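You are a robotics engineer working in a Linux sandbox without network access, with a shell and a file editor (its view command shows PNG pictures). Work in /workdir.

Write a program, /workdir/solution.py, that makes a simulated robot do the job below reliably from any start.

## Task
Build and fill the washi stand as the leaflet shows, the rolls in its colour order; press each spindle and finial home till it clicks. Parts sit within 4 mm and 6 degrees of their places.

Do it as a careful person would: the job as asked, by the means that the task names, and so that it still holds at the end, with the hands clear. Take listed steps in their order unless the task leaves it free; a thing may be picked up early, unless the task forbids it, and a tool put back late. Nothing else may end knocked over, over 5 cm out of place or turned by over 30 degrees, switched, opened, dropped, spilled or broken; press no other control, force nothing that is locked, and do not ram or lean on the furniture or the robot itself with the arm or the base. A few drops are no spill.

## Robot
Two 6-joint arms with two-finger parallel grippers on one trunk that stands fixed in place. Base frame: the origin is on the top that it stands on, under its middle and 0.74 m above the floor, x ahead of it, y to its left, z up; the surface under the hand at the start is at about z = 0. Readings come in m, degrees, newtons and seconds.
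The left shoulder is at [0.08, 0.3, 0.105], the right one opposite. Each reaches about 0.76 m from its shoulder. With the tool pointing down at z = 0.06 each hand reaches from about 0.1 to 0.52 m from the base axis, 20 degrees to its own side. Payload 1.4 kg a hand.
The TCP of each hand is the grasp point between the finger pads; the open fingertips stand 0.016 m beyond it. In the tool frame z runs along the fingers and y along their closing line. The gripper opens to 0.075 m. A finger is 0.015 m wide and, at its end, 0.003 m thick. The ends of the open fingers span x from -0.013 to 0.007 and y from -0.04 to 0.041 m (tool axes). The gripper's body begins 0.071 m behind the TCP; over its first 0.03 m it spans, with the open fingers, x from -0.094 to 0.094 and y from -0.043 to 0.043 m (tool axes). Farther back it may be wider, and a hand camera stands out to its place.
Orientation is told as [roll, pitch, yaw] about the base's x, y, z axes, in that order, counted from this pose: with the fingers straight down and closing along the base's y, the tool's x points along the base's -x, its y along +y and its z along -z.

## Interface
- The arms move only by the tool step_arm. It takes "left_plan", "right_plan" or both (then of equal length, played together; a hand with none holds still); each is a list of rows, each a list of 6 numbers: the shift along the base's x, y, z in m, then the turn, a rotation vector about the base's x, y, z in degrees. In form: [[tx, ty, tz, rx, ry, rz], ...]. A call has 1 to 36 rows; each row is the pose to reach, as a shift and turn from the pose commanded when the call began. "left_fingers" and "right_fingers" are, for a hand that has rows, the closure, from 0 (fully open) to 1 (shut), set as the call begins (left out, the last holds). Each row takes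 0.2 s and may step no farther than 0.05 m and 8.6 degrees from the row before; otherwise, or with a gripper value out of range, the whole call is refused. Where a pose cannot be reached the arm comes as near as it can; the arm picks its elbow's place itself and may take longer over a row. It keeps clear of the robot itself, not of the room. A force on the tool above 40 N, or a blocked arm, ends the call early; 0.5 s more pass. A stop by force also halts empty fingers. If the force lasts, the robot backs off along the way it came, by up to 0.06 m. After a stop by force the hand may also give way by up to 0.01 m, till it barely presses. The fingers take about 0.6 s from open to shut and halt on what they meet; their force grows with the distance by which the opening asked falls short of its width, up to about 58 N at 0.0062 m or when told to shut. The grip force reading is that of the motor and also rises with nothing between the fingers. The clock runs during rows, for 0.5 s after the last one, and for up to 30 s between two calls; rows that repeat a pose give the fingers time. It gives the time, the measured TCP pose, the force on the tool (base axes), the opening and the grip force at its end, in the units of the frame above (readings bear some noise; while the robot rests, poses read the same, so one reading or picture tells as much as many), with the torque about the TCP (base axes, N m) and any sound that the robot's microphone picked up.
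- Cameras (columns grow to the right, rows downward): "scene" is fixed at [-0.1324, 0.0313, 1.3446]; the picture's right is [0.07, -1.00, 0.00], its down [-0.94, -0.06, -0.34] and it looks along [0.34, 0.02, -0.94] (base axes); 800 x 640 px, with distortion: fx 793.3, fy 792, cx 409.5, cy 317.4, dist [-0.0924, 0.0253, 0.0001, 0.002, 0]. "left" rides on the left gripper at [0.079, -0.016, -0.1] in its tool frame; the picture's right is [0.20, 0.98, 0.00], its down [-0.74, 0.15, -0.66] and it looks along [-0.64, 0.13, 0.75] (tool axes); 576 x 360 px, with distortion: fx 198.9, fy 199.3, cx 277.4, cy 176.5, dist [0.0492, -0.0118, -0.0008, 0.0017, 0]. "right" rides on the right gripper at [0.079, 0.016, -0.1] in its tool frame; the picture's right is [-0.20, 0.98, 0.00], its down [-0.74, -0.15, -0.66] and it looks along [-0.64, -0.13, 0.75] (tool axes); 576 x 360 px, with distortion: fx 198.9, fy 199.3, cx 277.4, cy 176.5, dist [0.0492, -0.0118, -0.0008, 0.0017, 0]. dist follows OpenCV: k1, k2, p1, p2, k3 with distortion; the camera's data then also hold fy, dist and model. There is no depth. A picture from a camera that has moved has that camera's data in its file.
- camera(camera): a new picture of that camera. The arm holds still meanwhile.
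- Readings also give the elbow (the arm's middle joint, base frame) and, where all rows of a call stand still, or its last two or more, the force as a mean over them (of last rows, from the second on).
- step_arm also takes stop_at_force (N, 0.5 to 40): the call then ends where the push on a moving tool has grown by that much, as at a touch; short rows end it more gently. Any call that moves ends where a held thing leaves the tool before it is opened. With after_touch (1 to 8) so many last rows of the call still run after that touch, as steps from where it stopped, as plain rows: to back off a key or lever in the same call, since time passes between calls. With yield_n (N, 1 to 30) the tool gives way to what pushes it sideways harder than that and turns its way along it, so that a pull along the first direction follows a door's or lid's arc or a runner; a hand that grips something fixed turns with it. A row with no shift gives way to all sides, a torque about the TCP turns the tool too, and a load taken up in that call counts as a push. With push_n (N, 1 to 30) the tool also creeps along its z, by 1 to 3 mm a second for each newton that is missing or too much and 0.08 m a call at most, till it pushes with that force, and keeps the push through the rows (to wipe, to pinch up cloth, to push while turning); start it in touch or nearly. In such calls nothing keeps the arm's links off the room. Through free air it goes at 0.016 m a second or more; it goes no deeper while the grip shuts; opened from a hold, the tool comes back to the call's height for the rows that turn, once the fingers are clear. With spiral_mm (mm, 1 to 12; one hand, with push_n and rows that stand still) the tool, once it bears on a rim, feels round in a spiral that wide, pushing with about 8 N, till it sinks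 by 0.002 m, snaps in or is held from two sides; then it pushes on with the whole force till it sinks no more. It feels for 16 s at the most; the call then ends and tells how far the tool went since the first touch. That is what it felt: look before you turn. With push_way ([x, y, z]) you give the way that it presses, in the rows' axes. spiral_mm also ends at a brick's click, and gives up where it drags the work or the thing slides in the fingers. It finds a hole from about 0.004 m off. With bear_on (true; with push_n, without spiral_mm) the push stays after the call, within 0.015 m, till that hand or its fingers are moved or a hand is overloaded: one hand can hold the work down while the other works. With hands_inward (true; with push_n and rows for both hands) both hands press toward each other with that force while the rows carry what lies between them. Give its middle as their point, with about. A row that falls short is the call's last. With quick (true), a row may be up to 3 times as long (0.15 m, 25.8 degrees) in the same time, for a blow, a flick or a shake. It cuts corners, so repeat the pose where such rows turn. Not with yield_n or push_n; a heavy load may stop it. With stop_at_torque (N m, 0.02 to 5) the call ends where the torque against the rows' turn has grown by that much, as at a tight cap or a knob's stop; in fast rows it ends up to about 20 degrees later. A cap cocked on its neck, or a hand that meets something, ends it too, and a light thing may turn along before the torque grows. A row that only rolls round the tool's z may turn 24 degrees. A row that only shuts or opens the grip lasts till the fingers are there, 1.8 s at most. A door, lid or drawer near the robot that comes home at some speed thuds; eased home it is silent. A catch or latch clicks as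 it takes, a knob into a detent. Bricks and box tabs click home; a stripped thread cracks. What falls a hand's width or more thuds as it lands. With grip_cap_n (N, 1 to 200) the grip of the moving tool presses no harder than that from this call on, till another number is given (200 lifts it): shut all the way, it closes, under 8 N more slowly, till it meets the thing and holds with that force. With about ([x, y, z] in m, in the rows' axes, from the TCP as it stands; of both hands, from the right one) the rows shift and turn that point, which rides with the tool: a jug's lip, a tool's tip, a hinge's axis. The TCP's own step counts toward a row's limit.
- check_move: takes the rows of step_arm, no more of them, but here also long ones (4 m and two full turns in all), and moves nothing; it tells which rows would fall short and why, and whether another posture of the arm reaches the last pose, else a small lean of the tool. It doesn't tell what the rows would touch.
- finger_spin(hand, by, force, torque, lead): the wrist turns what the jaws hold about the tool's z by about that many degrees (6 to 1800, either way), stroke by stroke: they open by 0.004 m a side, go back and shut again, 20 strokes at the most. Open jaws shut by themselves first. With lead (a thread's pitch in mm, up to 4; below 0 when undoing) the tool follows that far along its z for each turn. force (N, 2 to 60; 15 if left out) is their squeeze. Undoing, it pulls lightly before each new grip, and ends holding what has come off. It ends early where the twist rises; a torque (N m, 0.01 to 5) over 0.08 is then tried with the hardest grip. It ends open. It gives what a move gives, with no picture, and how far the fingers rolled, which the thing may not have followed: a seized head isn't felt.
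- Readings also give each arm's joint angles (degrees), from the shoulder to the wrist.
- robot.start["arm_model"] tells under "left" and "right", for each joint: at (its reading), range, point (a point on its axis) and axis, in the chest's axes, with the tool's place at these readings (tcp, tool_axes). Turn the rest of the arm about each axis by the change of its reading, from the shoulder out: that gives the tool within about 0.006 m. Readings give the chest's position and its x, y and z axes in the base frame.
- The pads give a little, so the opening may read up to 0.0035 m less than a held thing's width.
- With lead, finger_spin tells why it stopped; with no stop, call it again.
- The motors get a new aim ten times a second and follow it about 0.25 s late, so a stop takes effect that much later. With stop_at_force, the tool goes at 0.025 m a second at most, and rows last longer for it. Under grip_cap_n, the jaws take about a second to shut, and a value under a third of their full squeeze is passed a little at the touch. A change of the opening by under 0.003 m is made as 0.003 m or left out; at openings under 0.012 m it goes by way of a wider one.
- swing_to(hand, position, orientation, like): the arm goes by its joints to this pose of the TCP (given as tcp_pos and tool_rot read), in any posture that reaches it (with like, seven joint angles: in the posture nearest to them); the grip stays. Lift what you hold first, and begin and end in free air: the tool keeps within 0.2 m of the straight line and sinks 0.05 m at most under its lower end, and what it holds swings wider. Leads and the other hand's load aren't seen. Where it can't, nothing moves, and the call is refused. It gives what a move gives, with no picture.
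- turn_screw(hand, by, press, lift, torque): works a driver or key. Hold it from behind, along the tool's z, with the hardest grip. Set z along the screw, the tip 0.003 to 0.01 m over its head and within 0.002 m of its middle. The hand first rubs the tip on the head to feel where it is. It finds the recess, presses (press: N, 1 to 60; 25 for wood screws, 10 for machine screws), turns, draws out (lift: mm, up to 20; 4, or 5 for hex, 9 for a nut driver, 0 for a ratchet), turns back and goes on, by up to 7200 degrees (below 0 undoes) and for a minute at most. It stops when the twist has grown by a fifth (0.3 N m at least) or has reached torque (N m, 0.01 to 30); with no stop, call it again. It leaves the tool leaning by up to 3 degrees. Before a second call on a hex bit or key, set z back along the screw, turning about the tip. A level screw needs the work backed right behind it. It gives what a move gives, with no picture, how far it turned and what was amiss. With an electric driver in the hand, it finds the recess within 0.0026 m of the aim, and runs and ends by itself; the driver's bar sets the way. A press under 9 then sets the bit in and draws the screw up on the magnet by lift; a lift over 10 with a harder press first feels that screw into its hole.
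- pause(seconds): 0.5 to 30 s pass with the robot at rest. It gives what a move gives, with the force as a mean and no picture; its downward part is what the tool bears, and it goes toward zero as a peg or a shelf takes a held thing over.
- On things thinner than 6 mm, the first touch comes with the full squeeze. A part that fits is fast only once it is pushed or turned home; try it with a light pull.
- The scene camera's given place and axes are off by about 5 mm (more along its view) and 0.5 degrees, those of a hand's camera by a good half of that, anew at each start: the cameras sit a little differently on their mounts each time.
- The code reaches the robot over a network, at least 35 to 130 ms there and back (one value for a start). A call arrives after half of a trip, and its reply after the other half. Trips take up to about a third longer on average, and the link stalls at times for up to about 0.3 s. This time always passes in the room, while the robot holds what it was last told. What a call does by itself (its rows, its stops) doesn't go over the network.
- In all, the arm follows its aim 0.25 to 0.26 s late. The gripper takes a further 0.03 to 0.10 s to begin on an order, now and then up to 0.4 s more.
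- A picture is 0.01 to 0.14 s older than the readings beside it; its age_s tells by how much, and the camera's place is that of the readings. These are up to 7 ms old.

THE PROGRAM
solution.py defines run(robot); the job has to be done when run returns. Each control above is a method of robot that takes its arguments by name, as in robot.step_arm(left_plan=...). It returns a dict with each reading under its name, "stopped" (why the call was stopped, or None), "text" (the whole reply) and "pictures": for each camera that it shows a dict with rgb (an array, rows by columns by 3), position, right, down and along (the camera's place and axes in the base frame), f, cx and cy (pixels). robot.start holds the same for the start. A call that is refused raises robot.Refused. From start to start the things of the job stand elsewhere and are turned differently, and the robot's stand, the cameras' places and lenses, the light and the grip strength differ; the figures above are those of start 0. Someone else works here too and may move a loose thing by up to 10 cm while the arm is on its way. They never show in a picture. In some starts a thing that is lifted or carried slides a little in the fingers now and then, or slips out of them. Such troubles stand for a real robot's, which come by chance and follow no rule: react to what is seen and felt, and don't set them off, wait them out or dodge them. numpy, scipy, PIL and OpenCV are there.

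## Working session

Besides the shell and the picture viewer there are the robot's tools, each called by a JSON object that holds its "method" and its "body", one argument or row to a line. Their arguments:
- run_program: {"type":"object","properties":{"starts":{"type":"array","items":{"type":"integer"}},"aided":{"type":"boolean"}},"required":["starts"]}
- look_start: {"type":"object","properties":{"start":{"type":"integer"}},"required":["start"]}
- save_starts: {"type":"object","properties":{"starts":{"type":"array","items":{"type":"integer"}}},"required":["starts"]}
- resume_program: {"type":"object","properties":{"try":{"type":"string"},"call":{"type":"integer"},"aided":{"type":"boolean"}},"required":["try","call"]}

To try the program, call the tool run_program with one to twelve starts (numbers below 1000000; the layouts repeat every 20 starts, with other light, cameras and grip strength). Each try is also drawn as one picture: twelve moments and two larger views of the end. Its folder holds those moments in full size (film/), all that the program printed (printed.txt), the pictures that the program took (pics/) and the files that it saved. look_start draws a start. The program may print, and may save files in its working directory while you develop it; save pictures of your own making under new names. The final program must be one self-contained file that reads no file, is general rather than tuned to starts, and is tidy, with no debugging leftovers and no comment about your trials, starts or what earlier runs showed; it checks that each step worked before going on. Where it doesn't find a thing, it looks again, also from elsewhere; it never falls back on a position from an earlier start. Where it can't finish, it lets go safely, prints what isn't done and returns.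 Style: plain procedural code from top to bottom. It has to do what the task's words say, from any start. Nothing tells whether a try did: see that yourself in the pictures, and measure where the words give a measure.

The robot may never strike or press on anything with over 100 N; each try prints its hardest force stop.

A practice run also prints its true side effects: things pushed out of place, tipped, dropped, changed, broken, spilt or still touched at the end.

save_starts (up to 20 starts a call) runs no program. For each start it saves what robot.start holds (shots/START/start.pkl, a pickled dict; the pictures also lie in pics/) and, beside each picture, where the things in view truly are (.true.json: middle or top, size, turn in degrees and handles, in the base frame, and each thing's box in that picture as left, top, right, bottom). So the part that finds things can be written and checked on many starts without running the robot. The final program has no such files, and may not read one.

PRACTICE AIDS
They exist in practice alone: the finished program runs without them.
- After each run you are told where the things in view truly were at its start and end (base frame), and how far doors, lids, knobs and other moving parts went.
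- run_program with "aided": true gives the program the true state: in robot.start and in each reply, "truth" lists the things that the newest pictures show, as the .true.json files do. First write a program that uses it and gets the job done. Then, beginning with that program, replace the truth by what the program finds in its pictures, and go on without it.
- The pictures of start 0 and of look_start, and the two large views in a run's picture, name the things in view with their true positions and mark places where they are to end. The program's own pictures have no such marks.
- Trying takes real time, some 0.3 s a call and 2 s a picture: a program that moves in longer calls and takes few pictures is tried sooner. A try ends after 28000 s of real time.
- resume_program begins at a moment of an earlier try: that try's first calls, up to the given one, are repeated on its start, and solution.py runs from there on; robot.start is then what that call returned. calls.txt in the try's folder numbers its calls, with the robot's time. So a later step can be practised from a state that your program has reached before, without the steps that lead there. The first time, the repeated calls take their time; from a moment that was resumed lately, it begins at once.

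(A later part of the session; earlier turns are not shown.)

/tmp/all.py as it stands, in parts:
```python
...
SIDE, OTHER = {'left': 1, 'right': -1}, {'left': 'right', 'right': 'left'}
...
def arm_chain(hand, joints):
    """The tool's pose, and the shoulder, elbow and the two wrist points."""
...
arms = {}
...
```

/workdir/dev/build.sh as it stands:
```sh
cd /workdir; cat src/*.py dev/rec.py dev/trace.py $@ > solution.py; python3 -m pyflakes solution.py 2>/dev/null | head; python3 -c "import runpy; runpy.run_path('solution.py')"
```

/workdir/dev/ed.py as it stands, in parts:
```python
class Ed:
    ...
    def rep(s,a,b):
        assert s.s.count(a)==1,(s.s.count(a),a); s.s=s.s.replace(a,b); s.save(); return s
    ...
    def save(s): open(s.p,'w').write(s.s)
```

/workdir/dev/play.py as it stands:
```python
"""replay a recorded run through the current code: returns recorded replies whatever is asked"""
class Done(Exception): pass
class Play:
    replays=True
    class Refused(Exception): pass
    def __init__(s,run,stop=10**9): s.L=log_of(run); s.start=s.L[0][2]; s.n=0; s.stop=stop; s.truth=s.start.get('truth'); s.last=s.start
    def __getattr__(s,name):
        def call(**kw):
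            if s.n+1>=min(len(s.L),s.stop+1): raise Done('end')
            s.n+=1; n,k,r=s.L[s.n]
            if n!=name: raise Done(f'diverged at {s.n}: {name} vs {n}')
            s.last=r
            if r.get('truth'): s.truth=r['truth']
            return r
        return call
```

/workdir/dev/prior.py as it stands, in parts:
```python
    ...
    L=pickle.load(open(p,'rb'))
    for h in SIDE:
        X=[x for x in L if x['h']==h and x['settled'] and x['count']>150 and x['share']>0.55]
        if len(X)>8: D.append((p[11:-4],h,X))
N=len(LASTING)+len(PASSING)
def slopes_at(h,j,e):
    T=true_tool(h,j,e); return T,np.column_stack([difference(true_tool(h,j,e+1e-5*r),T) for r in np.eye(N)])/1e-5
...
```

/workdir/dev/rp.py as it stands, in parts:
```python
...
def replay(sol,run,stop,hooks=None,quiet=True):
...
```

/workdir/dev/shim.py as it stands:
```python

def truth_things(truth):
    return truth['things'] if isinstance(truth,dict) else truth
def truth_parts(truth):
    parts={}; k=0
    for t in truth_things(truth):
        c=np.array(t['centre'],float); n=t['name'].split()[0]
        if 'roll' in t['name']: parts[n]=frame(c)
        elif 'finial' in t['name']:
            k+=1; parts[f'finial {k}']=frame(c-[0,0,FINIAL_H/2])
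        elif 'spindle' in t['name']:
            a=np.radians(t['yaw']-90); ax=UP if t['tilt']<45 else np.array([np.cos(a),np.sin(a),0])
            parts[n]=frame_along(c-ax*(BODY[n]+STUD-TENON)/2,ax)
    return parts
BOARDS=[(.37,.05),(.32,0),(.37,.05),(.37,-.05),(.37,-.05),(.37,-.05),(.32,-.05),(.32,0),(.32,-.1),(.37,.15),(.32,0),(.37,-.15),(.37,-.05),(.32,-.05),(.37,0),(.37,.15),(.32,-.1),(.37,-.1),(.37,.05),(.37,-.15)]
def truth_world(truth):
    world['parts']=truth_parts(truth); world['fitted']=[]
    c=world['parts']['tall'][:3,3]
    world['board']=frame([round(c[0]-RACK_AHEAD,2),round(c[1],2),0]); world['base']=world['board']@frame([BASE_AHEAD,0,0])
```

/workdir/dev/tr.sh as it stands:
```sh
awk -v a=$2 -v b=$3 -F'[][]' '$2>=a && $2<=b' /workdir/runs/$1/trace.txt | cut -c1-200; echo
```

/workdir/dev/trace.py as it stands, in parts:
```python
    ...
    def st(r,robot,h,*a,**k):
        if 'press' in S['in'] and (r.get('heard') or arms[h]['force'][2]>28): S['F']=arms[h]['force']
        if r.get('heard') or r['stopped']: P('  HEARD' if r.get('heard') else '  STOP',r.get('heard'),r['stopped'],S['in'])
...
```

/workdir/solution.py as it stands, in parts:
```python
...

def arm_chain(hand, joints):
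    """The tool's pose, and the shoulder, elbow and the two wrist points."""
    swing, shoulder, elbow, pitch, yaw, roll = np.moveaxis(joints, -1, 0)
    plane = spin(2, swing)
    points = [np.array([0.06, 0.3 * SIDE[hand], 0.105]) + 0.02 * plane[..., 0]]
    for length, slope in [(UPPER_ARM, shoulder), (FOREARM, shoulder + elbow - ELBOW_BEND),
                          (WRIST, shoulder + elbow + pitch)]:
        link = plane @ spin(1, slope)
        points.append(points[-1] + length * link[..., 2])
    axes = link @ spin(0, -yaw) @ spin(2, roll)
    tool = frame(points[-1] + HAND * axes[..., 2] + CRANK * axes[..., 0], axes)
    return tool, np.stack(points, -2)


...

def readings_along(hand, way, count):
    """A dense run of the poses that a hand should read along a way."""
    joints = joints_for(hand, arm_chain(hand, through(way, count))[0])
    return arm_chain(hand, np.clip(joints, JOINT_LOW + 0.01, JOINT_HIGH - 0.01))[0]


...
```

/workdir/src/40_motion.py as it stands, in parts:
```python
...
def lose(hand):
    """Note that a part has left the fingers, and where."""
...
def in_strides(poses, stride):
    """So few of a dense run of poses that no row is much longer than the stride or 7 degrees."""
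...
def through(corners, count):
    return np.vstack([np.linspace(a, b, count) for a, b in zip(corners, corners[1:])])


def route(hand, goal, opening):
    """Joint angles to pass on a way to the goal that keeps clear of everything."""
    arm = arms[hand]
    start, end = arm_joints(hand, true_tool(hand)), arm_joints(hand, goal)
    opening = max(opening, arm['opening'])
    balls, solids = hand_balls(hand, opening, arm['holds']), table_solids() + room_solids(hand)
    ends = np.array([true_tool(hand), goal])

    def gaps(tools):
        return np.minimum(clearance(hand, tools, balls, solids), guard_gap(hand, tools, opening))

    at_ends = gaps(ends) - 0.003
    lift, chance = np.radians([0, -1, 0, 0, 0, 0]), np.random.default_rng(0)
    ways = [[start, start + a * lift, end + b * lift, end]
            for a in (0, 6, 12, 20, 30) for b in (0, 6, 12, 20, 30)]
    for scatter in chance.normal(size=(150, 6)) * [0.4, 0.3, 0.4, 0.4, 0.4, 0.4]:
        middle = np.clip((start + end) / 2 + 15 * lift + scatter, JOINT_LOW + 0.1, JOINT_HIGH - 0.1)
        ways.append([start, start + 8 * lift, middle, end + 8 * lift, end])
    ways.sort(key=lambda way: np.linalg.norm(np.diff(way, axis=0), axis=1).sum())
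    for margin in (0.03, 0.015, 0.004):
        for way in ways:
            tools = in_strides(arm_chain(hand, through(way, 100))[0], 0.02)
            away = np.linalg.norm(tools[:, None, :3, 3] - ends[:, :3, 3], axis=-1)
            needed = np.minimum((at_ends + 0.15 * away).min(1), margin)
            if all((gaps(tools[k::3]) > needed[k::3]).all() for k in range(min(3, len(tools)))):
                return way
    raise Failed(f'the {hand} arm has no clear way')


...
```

```bash
cd /workdir; mkdir -p dev/bak/src_039 && cp src/*.py dev/bak/src_039/; bash dev/build.sh; wc -l solution.py; cat dev/trace.py | head -80; cat dev/rec.py
```

```text
2175 solution.py

def _trace():
    import functools, builtins
    G=globals(); S={'robot':None}
    def P(*a):
        if 'f' not in S: S['f']=open('/dev/null' if hasattr(type(S['robot']),'replays') else 'trace.txt','w')
        builtins.print(f"[{S['robot'].n if S['robot'] else 0}]",*a,flush=True,file=S['f'])
    def P2(*a): P('!!',*a); builtins.print(f"[{S['robot'].n if S['robot'] else 0}]",*a,flush=True)
    G['print']=P2; G['_S']=S
    def wrap(name,after):
        f=G[name]
        def g(*a,**k):
            S.setdefault('in',[]).append(name); t=time.process_time()
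            try: r=f(*a,**k)
            finally: S['in'].pop(); S.setdefault('cpu',{}); S['cpu'][name]=S['cpu'].get(name,0)+time.process_time()-t
            after(r,*a,**k); return r
        G[name]=g
    mm=lambda v:(np.asarray(v)*1000).round(1)
    def fit_(r,view,*a):
        S['fit']=r; S.setdefault('fits',[]).append(r)
    wrap('fit',fit_)
    sv0=G['settle_view']
    def sv(view,h):
        before=true_tool(h); k=len(S.setdefault('fits',[])); r=sv0(view,h); b=max(S['fits'][k:],key=lambda f:f['share']); d=difference(true_tool(h),before)
        S['sv']=f"{b['count']}/{b['share']:.2f} {np.degrees(np.linalg.norm(d[:3])):.1f}d {np.linalg.norm(d[3:])*1000:.1f}mm"; S['fits']=S['fits'][-5:]
        return r
    G['settle_view']=sv
    def fs(r,view,*a): S['st']=f"{r['count']}/{r['merit']:.2f}"
    wrap('fit_stand',fs)
    wrap('look',lambda v,robot,h:P('   look',h[0],S['sv'],'stand',S.get('st'),'' if v['settled'] else 'UNSETTLED'))
    wrap('follow_stand',lambda r,v:r and P('STAND MOVED',mm(world['base'][:2,3])))
    def pm(m,name,*a,**k):
        P(' plan',name,f"{m['merit']:.2f}",*([m['hand'],'at',mm(middle_of(name,world['parts'][name])),'ax',world['parts'][name][:3,2].round(2).tolist(),f"lean {np.degrees(np.arctan2(*(-world['parts'][name][:3,2]@m['tool'][:3,[0,2]]))):.0f} w{m['width']*1000:.0f} o{m['opening']*1000:.0f}",'RELAY' if m['rest'] is not None else ''] if 'hand' in m else []))
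    wrap('plan_move',pm)
    def fr(r,view,name,*a):
        if not any(x in S['in'] for x in ('spot_parts',)): P(f"   refit {r['score']:.0f} m{r['merit']:.2f} c{r['colour']:.2f}",mm(r['step'][3:]))
    wrap('fit_resting',fr); wrap('fit_propped',fr)
    wrap('spot_parts',lambda r,v,names,c,reach,odd=0,m=():names and (r or not odd) and P('   spot',v['name'],['','odd','propped'][odd],r if len(r)<9 else len(r),'missing',missing_parts()))
    def mh(r,view,h,d=1):
        a,_,b=S['fits'][-3:]; H=arms[h]['holds'][1]; P(f"   hold {a['count']} m{a['merit']:.2f}/{b['merit']:.2f} s{a['share']:.2f} shift",None if r is None else round(r*1000,1))
    wrap('measure_hold',mh)
    wrap('feel_round',lambda r,robot,h,rad:P('  feel',rad,'off',mm((true_tool(h)@arms[h]['holds'][1])[:3,3]-place_of(arms[h]['holds'][0])[0][:3,3])))
    def sk(r,robot,h,height,force):
        name,H=arms[h]['holds']; T=true_tool(h)@H
        P('  sink',f'{height*1000:.0f} short {r*1000:.1f}','off',mm(T[:3,3]-place_of(name)[0][:3,3]),'F',arms[h]['force'])
    wrap('sink',sk)
    wrap('press',lambda r,robot,h:P('  press',world['clicked'],f"lever {strain(h,true_tool(h),place_of(arms[h]['holds'][0])[0][:3,3]):.3f} h {off_place(h)[2]*1000:.1f} F",S.get('F'),'after',arms[h]['force']))
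    def st(r,robot,h,*a,**k):
        if 'press' in S['in'] and (r.get('heard') or arms[h]['force'][2]>28): S['F']=arms[h]['force']
        if r.get('heard') or r['stopped']: P('  HEARD' if r.get('heard') else '  STOP',r.get('heard'),r['stopped'],S['in'])
    wrap('send',st)
    def ip(r,view,name): P(f"   in place {name} {bool(r)} {S['fit']['count']} m{S['fit']['merit']:.2f}",mm(S['fit']['step'][3:]),f"c{S.get('cm',0):.2f}")
    wrap('colour_match',lambda r,*a:S.update(cm=r))
    wrap('is_in_place',ip)
    wrap('is_allowed',lambda r,*a:r or P('  NOT ALLOWED',getattr(S['robot'],'last',{}).get('text','')[:200]))
    wrap('close_on',lambda r,robot,h,name,tool,w,*a:P('  gripped',name,arms[h]['opening'],'off',mm(difference(tool,true_tool(h))[3:])))
    wrap('route',lambda *a:None); wrap('best_take',lambda r,n,p:None)
    wrap('add_part',lambda r,robot,name:P('DONE',name,'t',round(time.process_time())))
    run0=G['run']
    def run(robot):
        S['robot']=robot=robot if hasattr(type(robot),'replays') else Rec(robot)
        try: run0(robot)
        finally: P('cpu',{k:round(v) for k,v in S['cpu'].items() if v>3},round(time.process_time()))
    G['run']=run
_trace()

import pickle, time, copy
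np.set_printoptions(precision=1,suppress=True,linewidth=160)
class Rec:
    """records every reply so that a run can be replayed offline"""
    def __init__(s,robot):
        s.r=robot; s.start=robot.start; s.Refused=robot.Refused; s.f=open('log.pkl','wb'); s.n=0; pickle.dump(('start',{},robot.start),s.f)
    def __getattr__(s,name):
        def call(**kw):
            r=getattr(s.r,name)(**kw); s.n+=1; pickle.dump((name,kw,r),s.f); s.f.flush(); s.last=r
            if 'truth' in r and r['truth']: s.truth=r['truth']
            return r
        return call
def overlay(view,edges,scale=2,colour=(255,0,255),im=None):
    if im is None: im=cv2.resize(np.clip(view['image'],0,255).astype(np.uint8),None,fx=scale,fy=scale,interpolation=cv2.INTER_CUBIC)
    for u,v in project(view,edges[:,0]): cv2.circle(im,(int(round((u+.5)*scale-.5)),int(round((v+.5)*scale-.5))),1 if scale>2 else 0,colour,-1)
    return im
```

{"method": "run_program", "body": {
  "starts": [1119,1019,72]
}}

```text
start 1119: the program ran to its end; ended at 919 s after 622 calls; force stops 0; side effects: none; picture: runs/039_start1119/film.png
truly, at the start (base frame, m): pink washi roll middle [0.431, -0.209, 0.015], turned -141.0 degrees; red washi roll middle [0.343, 0.076, 0.015], turned -38.0 degrees; orange washi roll middle [0.311, -0.387, 0.015], turned 78.0 degrees; yellow washi roll middle [0.348, 0.195, 0.013], turned -175.0 degrees; green washi roll middle [0.46, -0.359, 0.015], turned -97.0 degrees; teal washi roll middle [0.411, -0.056, 0.015], turned -68.0 degrees; blue washi roll middle [0.279, 0.196, 0.013], turned 118.0 degrees; purple washi roll middle [0.419, -0.511, 0.011], turned -135.0 degrees; black washi roll middle [0.179, -0.321, 0.008], turned 135.0 degrees;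 white washi roll middle [0.468, 0.056, 0.015], turned -122.0 degrees; short beech spindle middle [0.52, -0.08, 0.02], turned 140.0 degrees; walnut finial middle [0.217, 0.135, 0.019], turned 84.0 degrees; medium beech spindle middle [0.493, -0.274, 0.02], turned -131.0 degrees; walnut finial middle [0.226, -0.504, 0.015], turned 11.0 degrees; tall beech spindle middle [0.475, -0.15, 0.06], turned 90.0 degrees; walnut finial middle [0.427, -0.119, 0.019], turned 153.0 degrees
truly, at the end (base frame, m): pink washi roll middle [0.295, -0.072, 0.037], turned -91.0 degrees; red washi roll middle [0.294, -0.072, 0.052], turned 172.0 degrees; orange washi roll middle [0.294, -0.151, 0.037], turned 138.0 degrees; yellow washi roll middle [0.295, -0.149, 0.052], turned -147.0 degrees; green washi roll middle [0.294, -0.15, 0.067], turned -67.0 degrees; teal washi roll middle [0.296, -0.229, 0.037], turned 41.0 degrees; blue washi roll middle [0.296, -0.229, 0.052], turned 91.0 degrees; purple washi roll middle [0.295, -0.229, 0.067], turned 39.0 degrees; black washi roll middle [0.294, -0.228, 0.082], turned -26.0 degrees; white washi roll middle [0.294, -0.229, 0.097], turned -106.0 degrees; walnut finial middle [0.295, -0.072, 0.075], turned -85.0 degrees; walnut finial middle [0.295, -0.228, 0.12], turned 128.0 degrees; walnut finial middle [0.295, -0.15, 0.09], turned 152.0 degrees; marble base middle [0.295, -0.15, 0.018], turned -90.0 degrees; tape project board middle [0.37, -0.15, 0.012], turned -90.0 degrees
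[111] short: it is not where it was
[621] The stand is built and filled.

start 1019: the program ran to its end; ended at 879 s after 595 calls; force stops 0; side effects: none; picture: runs/039_start1019/film.png
truly, at the start (base frame, m): pink washi roll middle [0.431, -0.209, 0.015], turned -141.0 degrees; red washi roll middle [0.343, 0.076, 0.015], turned -38.0 degrees; orange washi roll middle [0.311, -0.387, 0.015], turned 78.0 degrees; yellow washi roll middle [0.348, 0.195, 0.013], turned -175.0 degrees; green washi roll middle [0.46, -0.359, 0.015], turned -97.0 degrees; teal washi roll middle [0.411, -0.056, 0.015], turned -68.0 degrees; purple washi roll middle [0.419, -0.511, 0.011], turned -135.0 degrees; black washi roll middle [0.179, -0.321, 0.008], turned 135.0 degrees; white washi roll middle [0.468, 0.056, 0.015], turned -122.0 degrees; short beech spindle middle [0.52, -0.08, 0.02], turned 140.0 degrees; medium beech spindle middle [0.493, -0.274, 0.02], turned -131.0 degrees; walnut finial middle [0.226, -0.504, 0.015], turned 11.0 degrees; tall beech spindle middle [0.475, -0.15, 0.06], turned 90.0 degrees; walnut finial middle [0.427, -0.119, 0.019], turned 153.0 degrees; tape project board middle [0.37, -0.15, 0.012], turned -90.0 degrees; marble base middle [0.295, -0.15, 0.018], turned -90.0 degrees
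truly, at the end (base frame, m): pink washi roll middle [0.294, -0.071, 0.037], turned -85.0 degrees; red washi roll middle [0.296, -0.072, 0.052], turned 174.0 degrees; teal washi roll middle [0.296, -0.228, 0.037], turned 42.0 degrees; blue washi roll middle [0.294, -0.23, 0.052], turned 93.0 degrees; purple washi roll middle [0.294, -0.229, 0.067], turned 38.0 degrees; black washi roll middle [0.295, -0.228, 0.082], turned -25.0 degrees; white washi roll middle [0.296, -0.23, 0.097], turned -104.0 degrees; walnut finial middle [0.295, -0.228, 0.12], turned -96.0 degrees; marble base middle [0.295, -0.15, 0.018], turned -90.0 degrees; tape project board middle [0.37, -0.15, 0.012], turned -90.0 degrees
[594] The stand is built and filled.

start 72: the program ran to its end; ended at 939 s after 617 calls; force stops 0; side effects: none; picture: runs/039_start72/film.png
truly, at the start (base frame, m): pink washi roll middle [0.384, -0.072, 0.015], turned -45.0 degrees; red washi roll middle [0.356, 0.3, 0.012], turned 2.0 degrees; orange washi roll middle [0.404, -0.395, 0.013], turned 69.0 degrees; yellow washi roll middle [0.242, 0.123, 0.015], turned -44.0 degrees; green washi roll middle [0.393, -0.222, 0.015], turned 137.0 degrees; teal washi roll middle [0.469, 0.128, 0.015], turned 15.0 degrees; blue washi roll middle [0.242, 0.282, 0.015], turned 84.0 degrees; purple washi roll middle [0.046, -0.151, 0.008], turned -78.0 degrees; black washi roll middle [0.205, -0.352, 0.013], turned 12.0 degrees; white washi roll middle [0.418, 0.034, 0.015], turned -47.0 degrees; short beech spindle middle [0.376, 0.129, 0.02], turned 154.0 degrees; walnut finial middle [0.377, 0.222, 0.019], turned 144.0 degrees; medium beech spindle middle [0.443, -0.168, 0.02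], turned -164.0 degrees; walnut finial middle [0.312, -0.398, 0.016], turned 20.0 degrees; tall beech spindle middle [0.475, -0.05, 0.06], turned 90.0 degrees; walnut finial middle [0.506, -0.204, 0.019], turned -127.0 degrees
truly, at the end (base frame, m): pink washi roll middle [0.294, 0.027, 0.037], turned -180.0 degrees; red washi roll middle [0.295, 0.029, 0.052], turned 151.0 degrees; orange washi roll middle [0.294, -0.051, 0.037], turned 149.0 degrees; yellow washi roll middle [0.296, -0.051, 0.052], turned -65.0 degrees; green washi roll middle [0.294, -0.051, 0.067], turned 27.0 degrees; teal washi roll middle [0.294, -0.127, 0.037], turned -25.0 degrees; blue washi roll middle [0.295, -0.128, 0.052], turned 84.0 degrees; purple washi roll middle [0.294, -0.129, 0.067], turned 41.0 degrees; black washi roll middle [0.295, -0.129, 0.082], turned 1.0 degrees; white washi roll middle [0.295, -0.127, 0.097], turned -78.0 degrees; walnut finial middle [0.295, 0.028, 0.075], turned 113.0 degrees; medium beech spindle middle [0.295, -0.05, 0.051], turned 178.0 degrees; walnut finial middle [0.295, -0.128, 0.12], turned 151.0 degrees; walnut finial middle [0.295, -0.05, 0.09], turned 135.0 degrees; marble base middle [0.295, -0.05, 0.018], turned -90.0 degrees; tape project board middle [0.37, -0.05, 0.012], turned -90.0 degrees
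[186] pink: it is not where it was
[381] purple: the fingers do not get down round it
[395] purple: row 2 steps farther than a row can; nothing moved
[615] The stand is built and filled.
```

```bash
cd /workdir; bash dev/tr.sh 039_start72 360 420; sed -n 390,398p runs/039_start72/calls.txt | cut -c1-300; python3 -c "
from PIL import Image
im=Image.open('runs/039_start1019/film.png'); print(im.size); im.thumbnail((1100,1100)); im.save('/tmp/v.png')"
```

```text
[360]   sink 1 short 1.3 off [ 2.2 -2.7  2.3] F [-0.1 -2.3  0.2]
[363]    look l 803/0.58 0.4d 1.9mm stand 332/0.77 
[363]    in place blue True 100 m0.84 [ 0.4  0.9 -0.8] c0.83
[363] DONE blue t 86
[366]    look r 403/0.79 0.8d 3.3mm stand 210/0.69 
[366]    spot right  ['purple'] missing []
[366]  plan purple 0.82 left at [  50.9 -149.     7.7] ax [0.0, -0.0, 1.0] lean 30 w43 o59 
[371]    look l 131/0.90 1.2d 6.0mm stand 0/0.00 
[371]    refit 70 m0.85 c0.93 [-3.  -2.5  0.7]
[381] !! purple: the fingers do not get down round it
[384]    look r 398/0.78 0.8d 3.1mm stand 211/0.72 
[384]    spot right  ['purple'] missing []
[384]  plan purple 0.83 right at [  51.  -148.9    7.6] ax [-0.0, -0.0, 1.0] lean -15 w43 o59 
[388]    look r 0/0.00 0.0d 0.0mm stand 0/0.00 UNSETTLED
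[388]    refit 55 m0.88 c0.74 [-2.2  3.9  0.6]
[392]   gripped purple 0.0426 off [-0.6 -0.4 -0.5]
[394]    look r 0/0.00 0.0d 0.0mm stand 0/0.00 UNSETTLED
[394]    hold 138 m0.90/0.91 s0.89 shift 2.7
[395] !! purple: row 2 steps farther than a row can; nothing moved
[397]    look r 232/1.00 0.6d 3.4mm stand 18/0.60 
[397]    hold 138 m0.87/0.88 s0.95 shift 0.3
[397]    spot right  ['finial 1'] missing []
[404]    look l 623/0.77 0.2d 0.5mm stand 340/0.73 
[404]    spot left  ['purple', 'finial 1'] missing []
[404]  plan purple 0.87 right at [321.2 147.6  14.5] ax [-0.0, 0.0, 1.0] lean -35 w43 o59 
[410]    look r 514/0.95 0.5d 5.1mm stand 357/0.92 
[410]    refit 33 m0.98 c0.44 [-0.3  0.2 -0.1]
[415]   gripped purple 0.0418 off [ 0.8 -0.7  0.1]
[417]    look r 531/0.95 0.5d 5.1mm stand 360/0.92 
[417]    hold 112 m0.95/0.96 s1.00 shift 5.5
[419]    look r 736/0.85 0.2d 1.5mm stand 219/0.83 
[419]    hold 112 m0.90/0.90 s0.95 shift 0.3

390 615.3 s step_arm
391 616.4 s step_arm
392 618.2 s step_arm
393 619.6 s step_arm
394 619.8 s camera
395 626.6 s step_arm
396 631.6 s step_arm
397 631.7 s camera
398 633.5 s step_arm
(1280, 1000)
```

View /tmp/v.png

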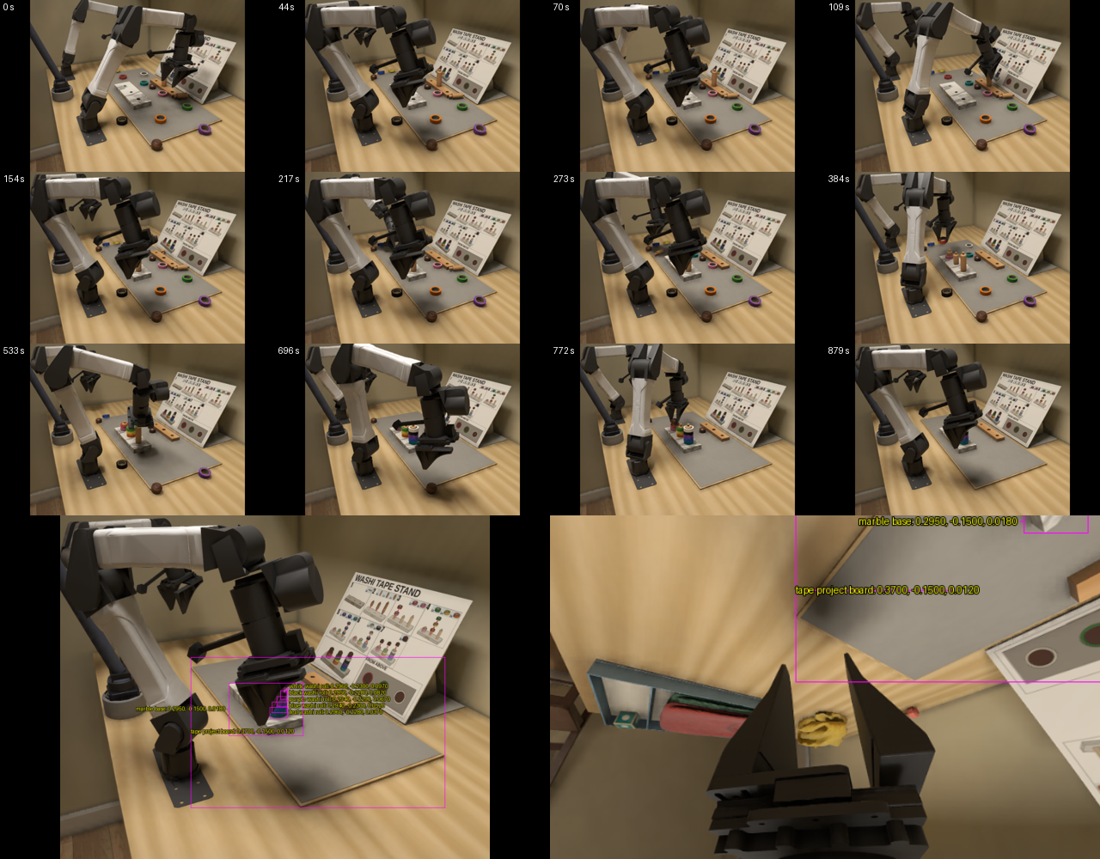

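```bash
cd /workdir; export OMP_NUM_THREADS=1 OPENBLAS_NUM_THREADS=1; cat dev/rp.py; cat dev/load.py; python3 - <<'E'
import pickle, numpy as np
np.set_printoptions(precision=3,suppress=True,linewidth=160)
f=open('runs/039_start72/log.pkl','rb')
for n in range(398):
    name,kw,r=pickle.load(f)
    if n in (393,395,396):
        print(n,name,{k:(np.array(v) if 'plan' in k else v) for k,v in kw.items()}); print(r['text'][:700])
E
```

```text
"""replay a run with the solution that made it; keeps the state at the measure_hold / chosen calls"""
import sys,io,contextlib,glob,pickle,copy
sys.path.insert(0,'/workdir/dev')
def replay(sol,run,stop,hooks=None,quiet=True):
    G={}; exec(compile(open(sol).read(),sol,'exec'),G)
    def log_of(run):
        out=[]
        with open(glob.glob(f'/workdir/runs/{run}/log.pkl')[0],'rb') as f:
            while True:
                try: out.append(pickle.load(f))
                except EOFError: return out
    G['log_of']=log_of; exec(open('/workdir/dev/play.py').read(),G)
    robot=G['Play'](run,stop)
    for name,h in (hooks or {}).items():
        def mk(f,h):
            def g(*a,**k):
                r=f(*a,**k); h(G,robot.n,r,*a); return r
            return g
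        G[name]=mk(G[name],h)
    with contextlib.redirect_stdout(io.StringIO()) if quiet else contextlib.nullcontext():
        try: G['run'](robot)
        except G['Done'] as e: G['why']=str(e)
    return G
if __name__=='__main__':
    # usage: rp.py sol run stop  -> /tmp/state_<run>.pkl with every look's view and state
    S={}
    def keep(G,n,r,*a):
        v=a[0] if isinstance(a[0],dict) else r
        S[n]=({k:x for k,x in v.items() if k in ('name','camera','blockers','focal','centre','lens','tool','settled')},copy.deepcopy(G['world']),copy.deepcopy(G['arms']))
    def keep2(G,n,r,*a): S[n]=(None,copy.deepcopy(G['world']),copy.deepcopy(G['arms']))
    G=replay(sys.argv[1],sys.argv[2],int(sys.argv[3]),{'look':keep,'measure_hold':keep,'send':keep2,'scene_view':lambda G,n,r,*a:keep(G,n,r,r)}); print(G.get('why'))
    pickle.dump(S,open(f'/tmp/state_{sys.argv[2]}.pkl','wb'))
import pickle,time,sys,glob,json
for f in sorted(glob.glob('/workdir/src/[0-9]*.py')): exec(compile(open(f).read(),f,'exec'))
np.set_printoptions(precision=3,suppress=True,linewidth=160)
def start_of(s): return pickle.load(open(f'/workdir/shots/{s}/start.pkl','rb'))
def grid(ims,n):
    ims=list(ims)
    while len(ims)%n: ims.append(ims[0]*0)
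    return np.vstack([np.hstack(ims[i:i+n]) for i in range(0,len(ims),n)])[:,:,::-1]
exec(open('/workdir/dev/rec.py').read())
np.set_printoptions(precision=2)
def log_of(run):
    out=[]
    with open(glob.glob(f'/workdir/runs/{run}/log.pkl')[0],'rb') as f:
        while True:
            try: out.append(pickle.load(f))
            except EOFError: return out
exec(open('/workdir/dev/shim.py').read())
_L={}
def state(run,n):
    """the program's knowledge just after call n of a run (needs dev/rp.py or the run's own state.pkl); gives the view if it was a picture"""
    if run not in _L:
        import os
        p=f'/workdir/runs/{run}/state.pkl'
        if os.path.exists(p):
            S={}
            with open(p,'rb') as f:
                while True:
                    try: k,x=pickle.load(f); S[k]=x
                    except EOFError: break
        else: S=pickle.load(open(f'/tmp/state_{run}.pkl','rb'))
        _L[run]=log_of(run),S
    L,S=_L[run]; v,w,a=copy.deepcopy(S[n]); world.clear(); world.update(w); arms.clear(); arms.update(a)
    if v is None: return None
    view=make_view(v['name'],L[n][2]['pictures'][v['name']]); view.update(v); return add_colours(view)
def drawn(v,scale=2,names=None):
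    eye=v['camera'][:3,3]
    im=overlay(v,visible_edges(v,np.vstack([board_outline(world['board']),stand_outline(eye)]),table_solids()),scale,(0,255,0))
    for n,P in world['parts'].items():
        if n not in held_parts() and n not in world['fitted']:
            im=overlay(v,visible_edges(v,part_outline(n,P,eye),table_solids()),scale,(0,255,255),im)
    a=arms.get(v['name'])
    if a and a['holds']:
        n,H=a['holds']; P=v['tool']@H
        im=overlay(v,visible_edges(dict(v,blockers=gripper_solids(v['tool'],a['opening'])),part_outline(n,P,eye),part_solids(n,P)),scale,(255,0,255),im)
    return im
393 step_arm {'right_plan': array([[-0.   ,  0.   ,  0.018,  0.005,  0.003,  0.   ],
       [-0.   ,  0.   ,  0.037,  0.011,  0.007,  0.   ],
       [-0.   ,  0.   ,  0.055,  0.016,  0.01 ,  0.   ],
       [-0.   ,  0.   ,  0.055,  0.016,  0.01 ,  0.   ]])}
t: 619.6
left_tcp_pos: [0.2197, 0.3508, 0.1542]
left_tool_rot: [0.6, -17.6, 17.1]
left_wrist_force: [0.2, 0.3, -0.1]
left_ft_torque: [0.02, 0.01, 0.01]
left_width: 0.0585
left_grasp_force: 0.0
left_joint angles: [-17.1, -29.0, 0.0, 118.8, 72.6, 90.6, 0.0]
left_elbow: [-0.043, 0.2681, 0.3361]
right_tcp_pos: [0.0285, -0.1373, 0.0738]
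right_tool_rot: [-1.7, 13.3, 171.5]
right_wrist_force: [0.3, 0.4, -1.2]
right_ft_torque: [0.04, 0.0, 0.03]
right_width: 0.0426
right_grasp_force: 16.0
right_joint angles: [123.5, -10.9, 0.0, 129.7, 69.0, 101.0, -47.5]
right_elbow: [0.077, -0.3251, 0.364]
right joints allow a turn about the tool's z of: [30.0, -70.0]
chest position: [-0.0, 0.0001, 0.1049]
chest axe
395 step_arm {'right_plan': array([[ -0.002,   0.003,   0.016,   5.972,   3.522,  -0.02 ],
       [ -0.002,   0.005,   0.025,   8.639,   6.617,  -5.134],
       [ -0.001,   0.006,   0.034,  10.612,   9.478, -10.86 ],
       [  0.   ,   0.008,   0.043,  12.715,  12.488, -16.834],
       [  0.001,   0.009,   0.053,  14.833,  15.486, -22.708],
       [  0.003,   0.011,   0.063,  16.968,  18.478, -28.469],
       [  0.004,   0.012,   0.074,  19.242,  21.638, -34.415],
       [  0.006,   0.012,   0.086,  21.539,  24.806, -40.209],
       [  0.008,   0.013,   0.099,  23.86 ,  27.987, -45.837],
       [  0.009,   0.012,   0.113,  26.329,  31.359, -51.567],
       [  0.011,   0.011,   0.127,  28.827,  34.758, -57.082],
       [  0.012,   0.01 ,   0.141,  31.352,  38.19 , -62.365],
       [  0.014,   0.007,   0.157,  34.032,  41.835, -67.646],
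       [  0.014,   0.004,   0.173,  36.737,  45.526, -72.638],
       [  0.014,  -0.   ,   0.19 ,  39.72 ,  49.629, -77.754],
       [  0.013,  -0.005,   0.207,  42.709,  53.809, -82.493],
       [  0.01 ,  -0.011,   0.225,  45.66 ,  58.103, -86.863],
       [  0.004,  -0.018,   0.243,  48.507,  62.842, -91.158],
       [ -0.007,  -0.027,   0.258,  49.668,  67.616, -96.088]])}
t: 626.6
left_tcp_pos: [0.2194, 0.351, 0.1542]
left_tool_rot: [0.6, -17.6, 17.1]
left_wrist_force: [-0.3, 0.0, 0.0]
left_ft_torque: [0.0, -0.03, 0.0]
left_width: 0.0585
left_grasp_force: 0.0
left_joint angles: [-17.2, -29.0, 0.0, 118.8, 72.6, 90.6, 0.0]
left_elbow: [-0.043, 0.2681, 0.3361]
right_tcp_pos: [0.0213, -0.1649, 0.3318]
right_tool_rot: [41.1, -47.5, 42.7]
right_wrist_force: [1.1, 0.1, -5.5]
right_ft_torque: [0.03, 0.0, 0.07]
right_width: 0.0426
right_grasp_force: 16.3
right_joint angles: [130.8, -48.4, 0.0, 94.5, 81.0, 122.2, 53.0]
right_elbow: [0.1759, -0.4341, 0.28]
right joints allow a turn about the tool's z of: [10.0, -20.0]
chest position: [-0.0, 0.0001, 0.1049]
chest axes: [
396 step_arm {'right_plan': array([[  0.017,   0.024,   0.007,  -2.191,   4.088,  -4.309],
       [  0.028,   0.044,   0.01 ,  -4.709,   8.889,  -8.113],
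       [  0.039,   0.064,   0.012,  -7.163,  13.821, -12.079],
       [  0.051,   0.085,   0.011,  -9.553,  18.727, -16.203],
       [  0.064,   0.107,   0.009, -11.88 ,  23.562, -20.482],
       [  0.078,   0.128,   0.004, -14.142,  28.307, -24.913],
       [  0.092,   0.149,  -0.002, -16.234,  32.73 , -29.273],
       [  0.108,   0.17 ,  -0.011, -18.361,  37.265, -33.996],
       [  0.124,   0.191,  -0.023, -20.411,  41.682, -38.867],
       [  0.14 ,   0.21 ,  -0.036, -22.288,  45.771, -43.642],
       [  0.157,   0.23 ,  -0.052, -24.174,  49.933, -48.797],
       [  0.174,   0.248,  -0.071, -25.966,  53.954, -54.097],
       [  0.191,   0.264,  -0.091, -27.581,  57.643, -59.279],
       [  0.208,   0.279,  -0.114, -29.172,  61.36 , -64.862],
       [  0.225,   0.292,  -0.14 , -30.648,  64.908, -70.589],
       [  0.242,   0.304,  -0.168, -32.   ,  68.273, -76.461],
       [  0.257,   0.313,  -0.196, -33.165,  71.298, -82.188],
       [  0.272,   0.32 ,  -0.228, -34.248,  74.27 , -88.344],
       [  0.286,   0.325,  -0.261, -35.177,  77.02 , -94.645],
       [  0.286,   0.325,  -0.261, -35.177,  77.02 , -94.645]])}
t: 631.6
left_tcp_pos: [0.2194, 0.3508, 0.1541]
left_tool_rot: [0.6, -17.6, 17.1]
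left_wrist_force: [0.1, 0.9, 0.5]
left_ft_torque: [-0.03, 0.01, -0.04]
left_width: 0.0585
left_grasp_force: 0.2
left_joint angles: [-17.1, -29.0, 0.0, 118.9, 72.6, 90.6, 0.0]
left_elbow: [-0.043, 0.2681, 0.3361]
right_tcp_pos: [0.3064, 0.1599, 0.0729]
right_tool_rot: [3.1, 17.0, -57.5]
right_wrist_force: [0.4, 0.0, 0.4]
right_ft_torque: [0.01, 0.05, -0.01]
right_width: 0.0426
right_grasp_force: 15.8
right_joint angles: [52.8, 46.5, 0.0, 56.0, 68.4, 75.3, 112.0]
right_elbow: [0.1882, -0.1311, 0.287]
right joints allow a turn about the tool's z of: [0.0, -40.0]
chest position: [-0.0, 0.0001, 0.1049]
chest axes: [
```

```bash
cd /workdir; export OMP_NUM_THREADS=1 OPENBLAS_NUM_THREADS=1; cat dev/play.py; cat > /tmp/a.py <<'E'
import sys; sys.path.insert(0,'/workdir/dev')
from rp import replay
import numpy as np
np.set_printoptions(precision=3,suppress=True,linewidth=160)
W=[]
def hook(G,n,r,hand,way,count):
    if count==400:
        j=G['through'](way,400); links=G['arm_chain'](hand,j)[1]
        out=((links[:,3]-[0.06,0.3*G['SIDE'][hand],0.105])*G['spin'](2,j[:,0])[...,0]).sum(-1)
        step=np.linalg.norm(G['turn_of'](r[1:,:3,:3]@np.swapaxes(r[:-1,:3,:3],1,2)),axis=1)
        W.append((n,hand,len(way),out.min().round(3),np.degrees(step.max()).round(2),np.linalg.norm(np.diff(r[:,:3,3],axis=0),axis=1).max().round(4)))
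        if n==394: print(np.degrees(way),file=sys.stderr)
G=replay('runs/039_start72/solution.py','039_start72',396,{'readings_along':hook})
print(G.get('why'))
for w in sorted(W,key=lambda w:w[3])[:6]: print(w)
E
time python3 /tmp/a.py
```

```text
"""replay a recorded run through the current code: returns recorded replies whatever is asked"""
class Done(Exception): pass
class Play:
    replays=True
    class Refused(Exception): pass
    def __init__(s,run,stop=10**9): s.L=log_of(run); s.start=s.L[0][2]; s.n=0; s.stop=stop; s.truth=s.start.get('truth'); s.last=s.start
    def __getattr__(s,name):
        def call(**kw):
            if s.n+1>=min(len(s.L),s.stop+1): raise Done('end')
            s.n+=1; n,k,r=s.L[s.n]
            if n!=name: raise Done(f'diverged at {s.n}: {name} vs {n}')
            s.last=r
            if r.get('truth'): s.truth=r['truth']
            return r
        return call
end
(394, 'right', 5, np.float64(-0.023), np.float64(65.33), np.float64(0.2288))
(364, 'right', 5, np.float64(0.128), np.float64(0.3), np.float64(0.001))
(382, 'right', 5, np.float64(0.131), np.float64(0.3), np.float64(0.001))
(366, 'right', 5, np.float64(0.132), np.float64(0.3), np.float64(0.001))
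(386, 'right', 5, np.float64(0.133), np.float64(0.15), np.float64(0.0004))
(344, 'left', 5, np.float64(0.151), np.float64(0.09), np.float64(0.0003))[[119.9 -12.3 131.2  71.2 -11.9 -49.4]
 [119.9 -20.3 131.2  71.2 -11.9 -49.4]
 [ 51.  -54.   93.   82.3  31.8  17.1]
 [ 18.6  -9.6 104.1  74.8  15.8  99.6]
 [ 18.6  -1.6 104.1  74.8  15.8  99.6]]

real	1m33.390s
user	1m33.751s
sys	0m1.466s
```

```bash
cd /workdir; cat dev/ed.py; ls dev; grep -l resum dev/*.py | head; bash dev/tr.sh 038_start1119 140 175
```

```text
class Ed:
    def __init__(s,p): s.p='/workdir/src/'+p; s.s=open(s.p).read()
    def rep(s,a,b):
        assert s.s.count(a)==1,(s.s.count(a),a); s.s=s.s.replace(a,b); s.save(); return s
    def cut(s,a,b,new=''):
        i=s.s.index(a); j=s.s.index(b,i+1) if b else len(s.s); s.s=s.s[:i]+new+s.s[j:]; s.save(); return s
    def save(s): open(s.p,'w').write(s.s)
ba.py
bak
build.sh
calrun.py
calset.py
cam.py
cams.py
e2.py
ed.py
errfit.py
fing.py
fing2.py
fit0.py
forces.py
hl.py
holds.py
kin.py
lint.py
load.py
mc.py
play.py
poses.py
prior.py
probe.py
rec.py
res.py
rp.py
scores.py
shim.py
short.py
st.pkl
survey.py
t1.py
t2.py
t3.py
t4.py
t5.py
tr.sh
trace.py
tw.py
x1.py
x2.py
x3.py
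x4.py
dev/res.py
[140]   HEARD snap None ['add_part', 'press']
[141]   press True lever 0.005 h 0.6 F [0.3 0.3 7.5] after [-0.4  1.4  0.6]
[144]    look l 548/0.77 0.2d 1.3mm stand 218/0.83 
[144]    in place short True 127 m0.75 [0.2 0.1 0.1] c0.95
[144] DONE short t 80
[147]    look r 559/0.79 0.4d 2.5mm stand 0/0.00 
[147]    spot right  ['green', 'pink', 'medium'] missing []
[147]  plan medium 0.39 right at [ 490.3 -280.3   20. ] ax [0.95, -0.31, 0.01] lean 110 w25 o41 RELAY
[151]    look r 360/0.88 0.3d 1.5mm stand 0/0.00 
[151]    refit 49 m0.80 c0.98 [-0.8  0.4  0.5]
[156]   gripped medium 0.0241 off [-1.  -0.1 -0.4]
[158]    look r 313/0.91 0.2d 1.6mm stand 0/0.00 
[158]    hold 144 m0.76/0.76 s0.82 shift 1.0
[159] !! medium: it slipped from the fingers
[161]    look r 429/0.74 0.2d 1.3mm stand 0/0.00 
[161]    spot right  [] missing ['medium']
[161]    spot right odd [] missing ['medium']
[163]    spot scene  [] missing ['medium']
[163]    spot scene odd [] missing ['medium']
[165]    look r 100/0.94 0.5d 3.5mm stand 0/0.00 
[165]    spot right  [] missing ['medium']
[165]    spot right odd [] missing ['medium']
[168]    look l 431/0.70 0.4d 1.6mm stand 155/0.91 
[168]    spot left  [] missing ['medium']
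[168]    spot left odd [] missing ['medium']
[170]    look l 218/0.84 0.5d 2.4mm stand 0/0.00 
[170]    spot left  [] missing ['medium']
[170]    spot left odd [] missing ['medium']
[173]    look r 516/0.80 0.4d 2.0mm stand 268/0.88 
[173]    spot right  [] missing ['medium']
[173]    spot right odd [] missing ['medium']
[175]    look r 679/0.73 0.1d 1.2mm stand 257/0.84 
[175]    spot right  [] missing ['medium']
[175]    spot right odd [] missing ['medium']
```

```bash
cd /workdir; cat dev/res.py; cat dev/shim.py; ls runs | tail -30 | tr '\n' ' '; ls /tmp/state_038* 
```

```text
def _resume():
    G=globals(); run1=G['run']
    def fit_mount(*a): pass
    import pickle
    w,a=pickle.loads(__import__('base64').b64decode(_ST)); world.update(w); arms.update(a)
    def run(robot):
        G['_S']['robot']=robot=Rec(robot)
        take_readings(robot.pause(seconds=0.5))
        for name in [n for n in PARTS if n not in world['fitted']][:2]: add_part(robot,name)
    G['run']=run
_resume()

def truth_things(truth):
    return truth['things'] if isinstance(truth,dict) else truth
def truth_parts(truth):
    parts={}; k=0
    for t in truth_things(truth):
        c=np.array(t['centre'],float); n=t['name'].split()[0]
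        if 'roll' in t['name']: parts[n]=frame(c)
        elif 'finial' in t['name']:
            k+=1; parts[f'finial {k}']=frame(c-[0,0,FINIAL_H/2])
        elif 'spindle' in t['name']:
            a=np.radians(t['yaw']-90); ax=UP if t['tilt']<45 else np.array([np.cos(a),np.sin(a),0])
            parts[n]=frame_along(c-ax*(BODY[n]+STUD-TENON)/2,ax)
    return parts
BOARDS=[(.37,.05),(.32,0),(.37,.05),(.37,-.05),(.37,-.05),(.37,-.05),(.32,-.05),(.32,0),(.32,-.1),(.37,.15),(.32,0),(.37,-.15),(.37,-.05),(.32,-.05),(.37,0),(.37,.15),(.32,-.1),(.37,-.1),(.37,.05),(.37,-.15)]
def truth_world(truth):
    world['parts']=truth_parts(truth); world['fitted']=[]
    c=world['parts']['tall'][:3,3]
    world['board']=frame([round(c[0]-RACK_AHEAD,2),round(c[1],2),0]); world['base']=world['board']@frame([BASE_AHEAD,0,0])
026_start70 027_start136 028_start136 029_start156 029_start176 029_start71 029_start72 029_start74 029_start75 029_start77 029_start78 029_start80 029_start81 029_start93 029_start99 038_start1004 038_start1015 038_start1019 038_start1030 038_start1051 038_start1111 038_start1119 038_start1131 038_start1135 038_start1139 038_start72 038_start99 039_start1019 039_start1119 039_start72 /tmp/state_038_start1019.pkl
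/tmp/state_038_start1030.pkl
/tmp/state_038_start1119.pkl
/tmp/state_038_start72.pkl
```

```bash
cd /workdir; export OMP_NUM_THREADS=1 OPENBLAS_NUM_THREADS=1; python3 - <<'E'
import sys; sys.path.insert(0,'dev')
from ed import Ed
Ed('40_motion.py').rep("""            tools = in_strides(arm_chain(hand, through(way, 100))[0], 0.02)
""","""            tools, links = arm_chain(hand, through(way, 100))
            out = np.linalg.norm(links[:, 3, :2] - [0.06, 0.3 * SIDE[hand]], axis=1)
            if out.min() < min(0.06, 0.9 * out[0], 0.9 * out[-1]):
                continue                        # with its wrist over its foot the arm would flip round
            tools = in_strides(tools, 0.02)
""")
import pickle,base64
S=pickle.load(open('/tmp/state_038_start1119.pkl','rb'))
k=max(n for n in S if n<=159); print(k)
_,w,a=S[k]
print(a['right']['holds'] and a['right']['holds'][0], w['fitted'])
open('/tmp/st.py','w').write('_ST=%r\n'%base64.b64encode(pickle.dumps((w,a))).decode())
s=open('dev/res.py').read().replace("        for name in [n","""        for h in SIDE:
            if arms[h]['holds'] and arms[h]['opening']<arms[h]['gripped']-0.005:
                try: lose(h)
                except Failed: pass
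        for name in [n""").replace('[:2]','[:1]')
open('/tmp/res.py','w').write(s)
E
bash dev/build.sh /tmp/st.py /tmp/res.py; sed -n 157,161p runs/038_start1119/calls.txt
```

```text
158
medium ['tall', 'short']
157 271.2 s step_arm
158 271.3 s camera
159 274.0 s step_arm
160 275.8 s step_arm
161 275.9 s camera
```

{"method": "resume_program", "body": {
  "try": "038_start1119",
  "call": 159
}}

```text
start 1119: the program ran to its end; ended at 386 s after 82 calls; force stops 0; side effects: none; picture: runs/040_start1119/film.png
truly, at the start (base frame, m): pink washi roll middle [0.431, -0.209, 0.015], turned -141.0 degrees; red washi roll middle [0.343, 0.076, 0.015], turned -38.0 degrees; orange washi roll middle [0.311, -0.387, 0.015], turned 78.0 degrees; yellow washi roll middle [0.348, 0.195, 0.013], turned -175.0 degrees; green washi roll middle [0.46, -0.359, 0.015], turned -97.0 degrees; teal washi roll middle [0.411, -0.056, 0.015], turned -68.0 degrees; blue washi roll middle [0.279, 0.196, 0.013], turned 118.0 degrees; purple washi roll middle [0.419, -0.511, 0.011], turned -135.0 degrees; black washi roll middle [0.179, -0.321, 0.008], turned 135.0 degrees; white washi roll middle [0.468, 0.056, 0.015], turned -122.0 degrees; short beech spindle middle [0.52, -0.08, 0.02], turned 140.0 degrees; walnut finial middle [0.217, 0.135, 0.019], turned 84.0 degrees; medium beech spindle middle [0.493, -0.274, 0.02], turned -131.0 degrees; walnut finial middle [0.226, -0.504, 0.015], turned 11.0 degrees; tall beech spindle middle [0.475, -0.15, 0.06], turned 90.0 degrees; walnut finial middle [0.427, -0.119, 0.019], turned 153.0 degrees
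truly, at the end (base frame, m): pink washi roll middle [0.431, -0.209, 0.015], turned -141.0 degrees; red washi roll middle [0.343, 0.076, 0.015], turned -38.0 degrees; orange washi roll middle [0.311, -0.387, 0.015], turned 78.0 degrees; yellow washi roll middle [0.348, 0.195, 0.013], turned -175.0 degrees; green washi roll middle [0.46, -0.359, 0.015], turned -97.0 degrees; teal washi roll middle [0.411, -0.056, 0.015], turned -68.0 degrees; blue washi roll middle [0.279, 0.196, 0.013], turned 118.0 degrees; purple washi roll middle [0.419, -0.511, 0.011], turned -135.0 degrees; black washi roll middle [0.179, -0.321, 0.008], turned 135.0 degrees; white washi roll middle [0.468, 0.056, 0.015], turned -122.0 degrees; short beech spindle middle [0.295, -0.072, 0.044], turned 112.0 degrees; walnut finial middle [0.217, 0.135, 0.019], turned 84.0 degrees; medium beech spindle middle [0.295, -0.15, 0.051], turned -44.0 degrees; walnut finial middle [0.226, -0.504, 0.015], turned 11.0 degrees; tall beech spindle middle [0.295, -0.228, 0.066], turned 74.0 degrees; walnut finial middle [0.427, -0.119, 0.019], turned 153.0 degrees
```

```bash
cd /workdir; cat src/*.py > /tmp/all.py; python3 dev/lint.py /tmp/all.py; bash dev/build.sh; rm -f /tmp/st.py; df -h /workdir /tmp | cat
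```

```text
unused [] dups []
blank runs 0 lines 2097
Filesystem      Size  Used Avail Use% Mounted on
/dev/vda        252G   14G   68G  17% /
/dev/vda        252G   14G   68G  17% /
```

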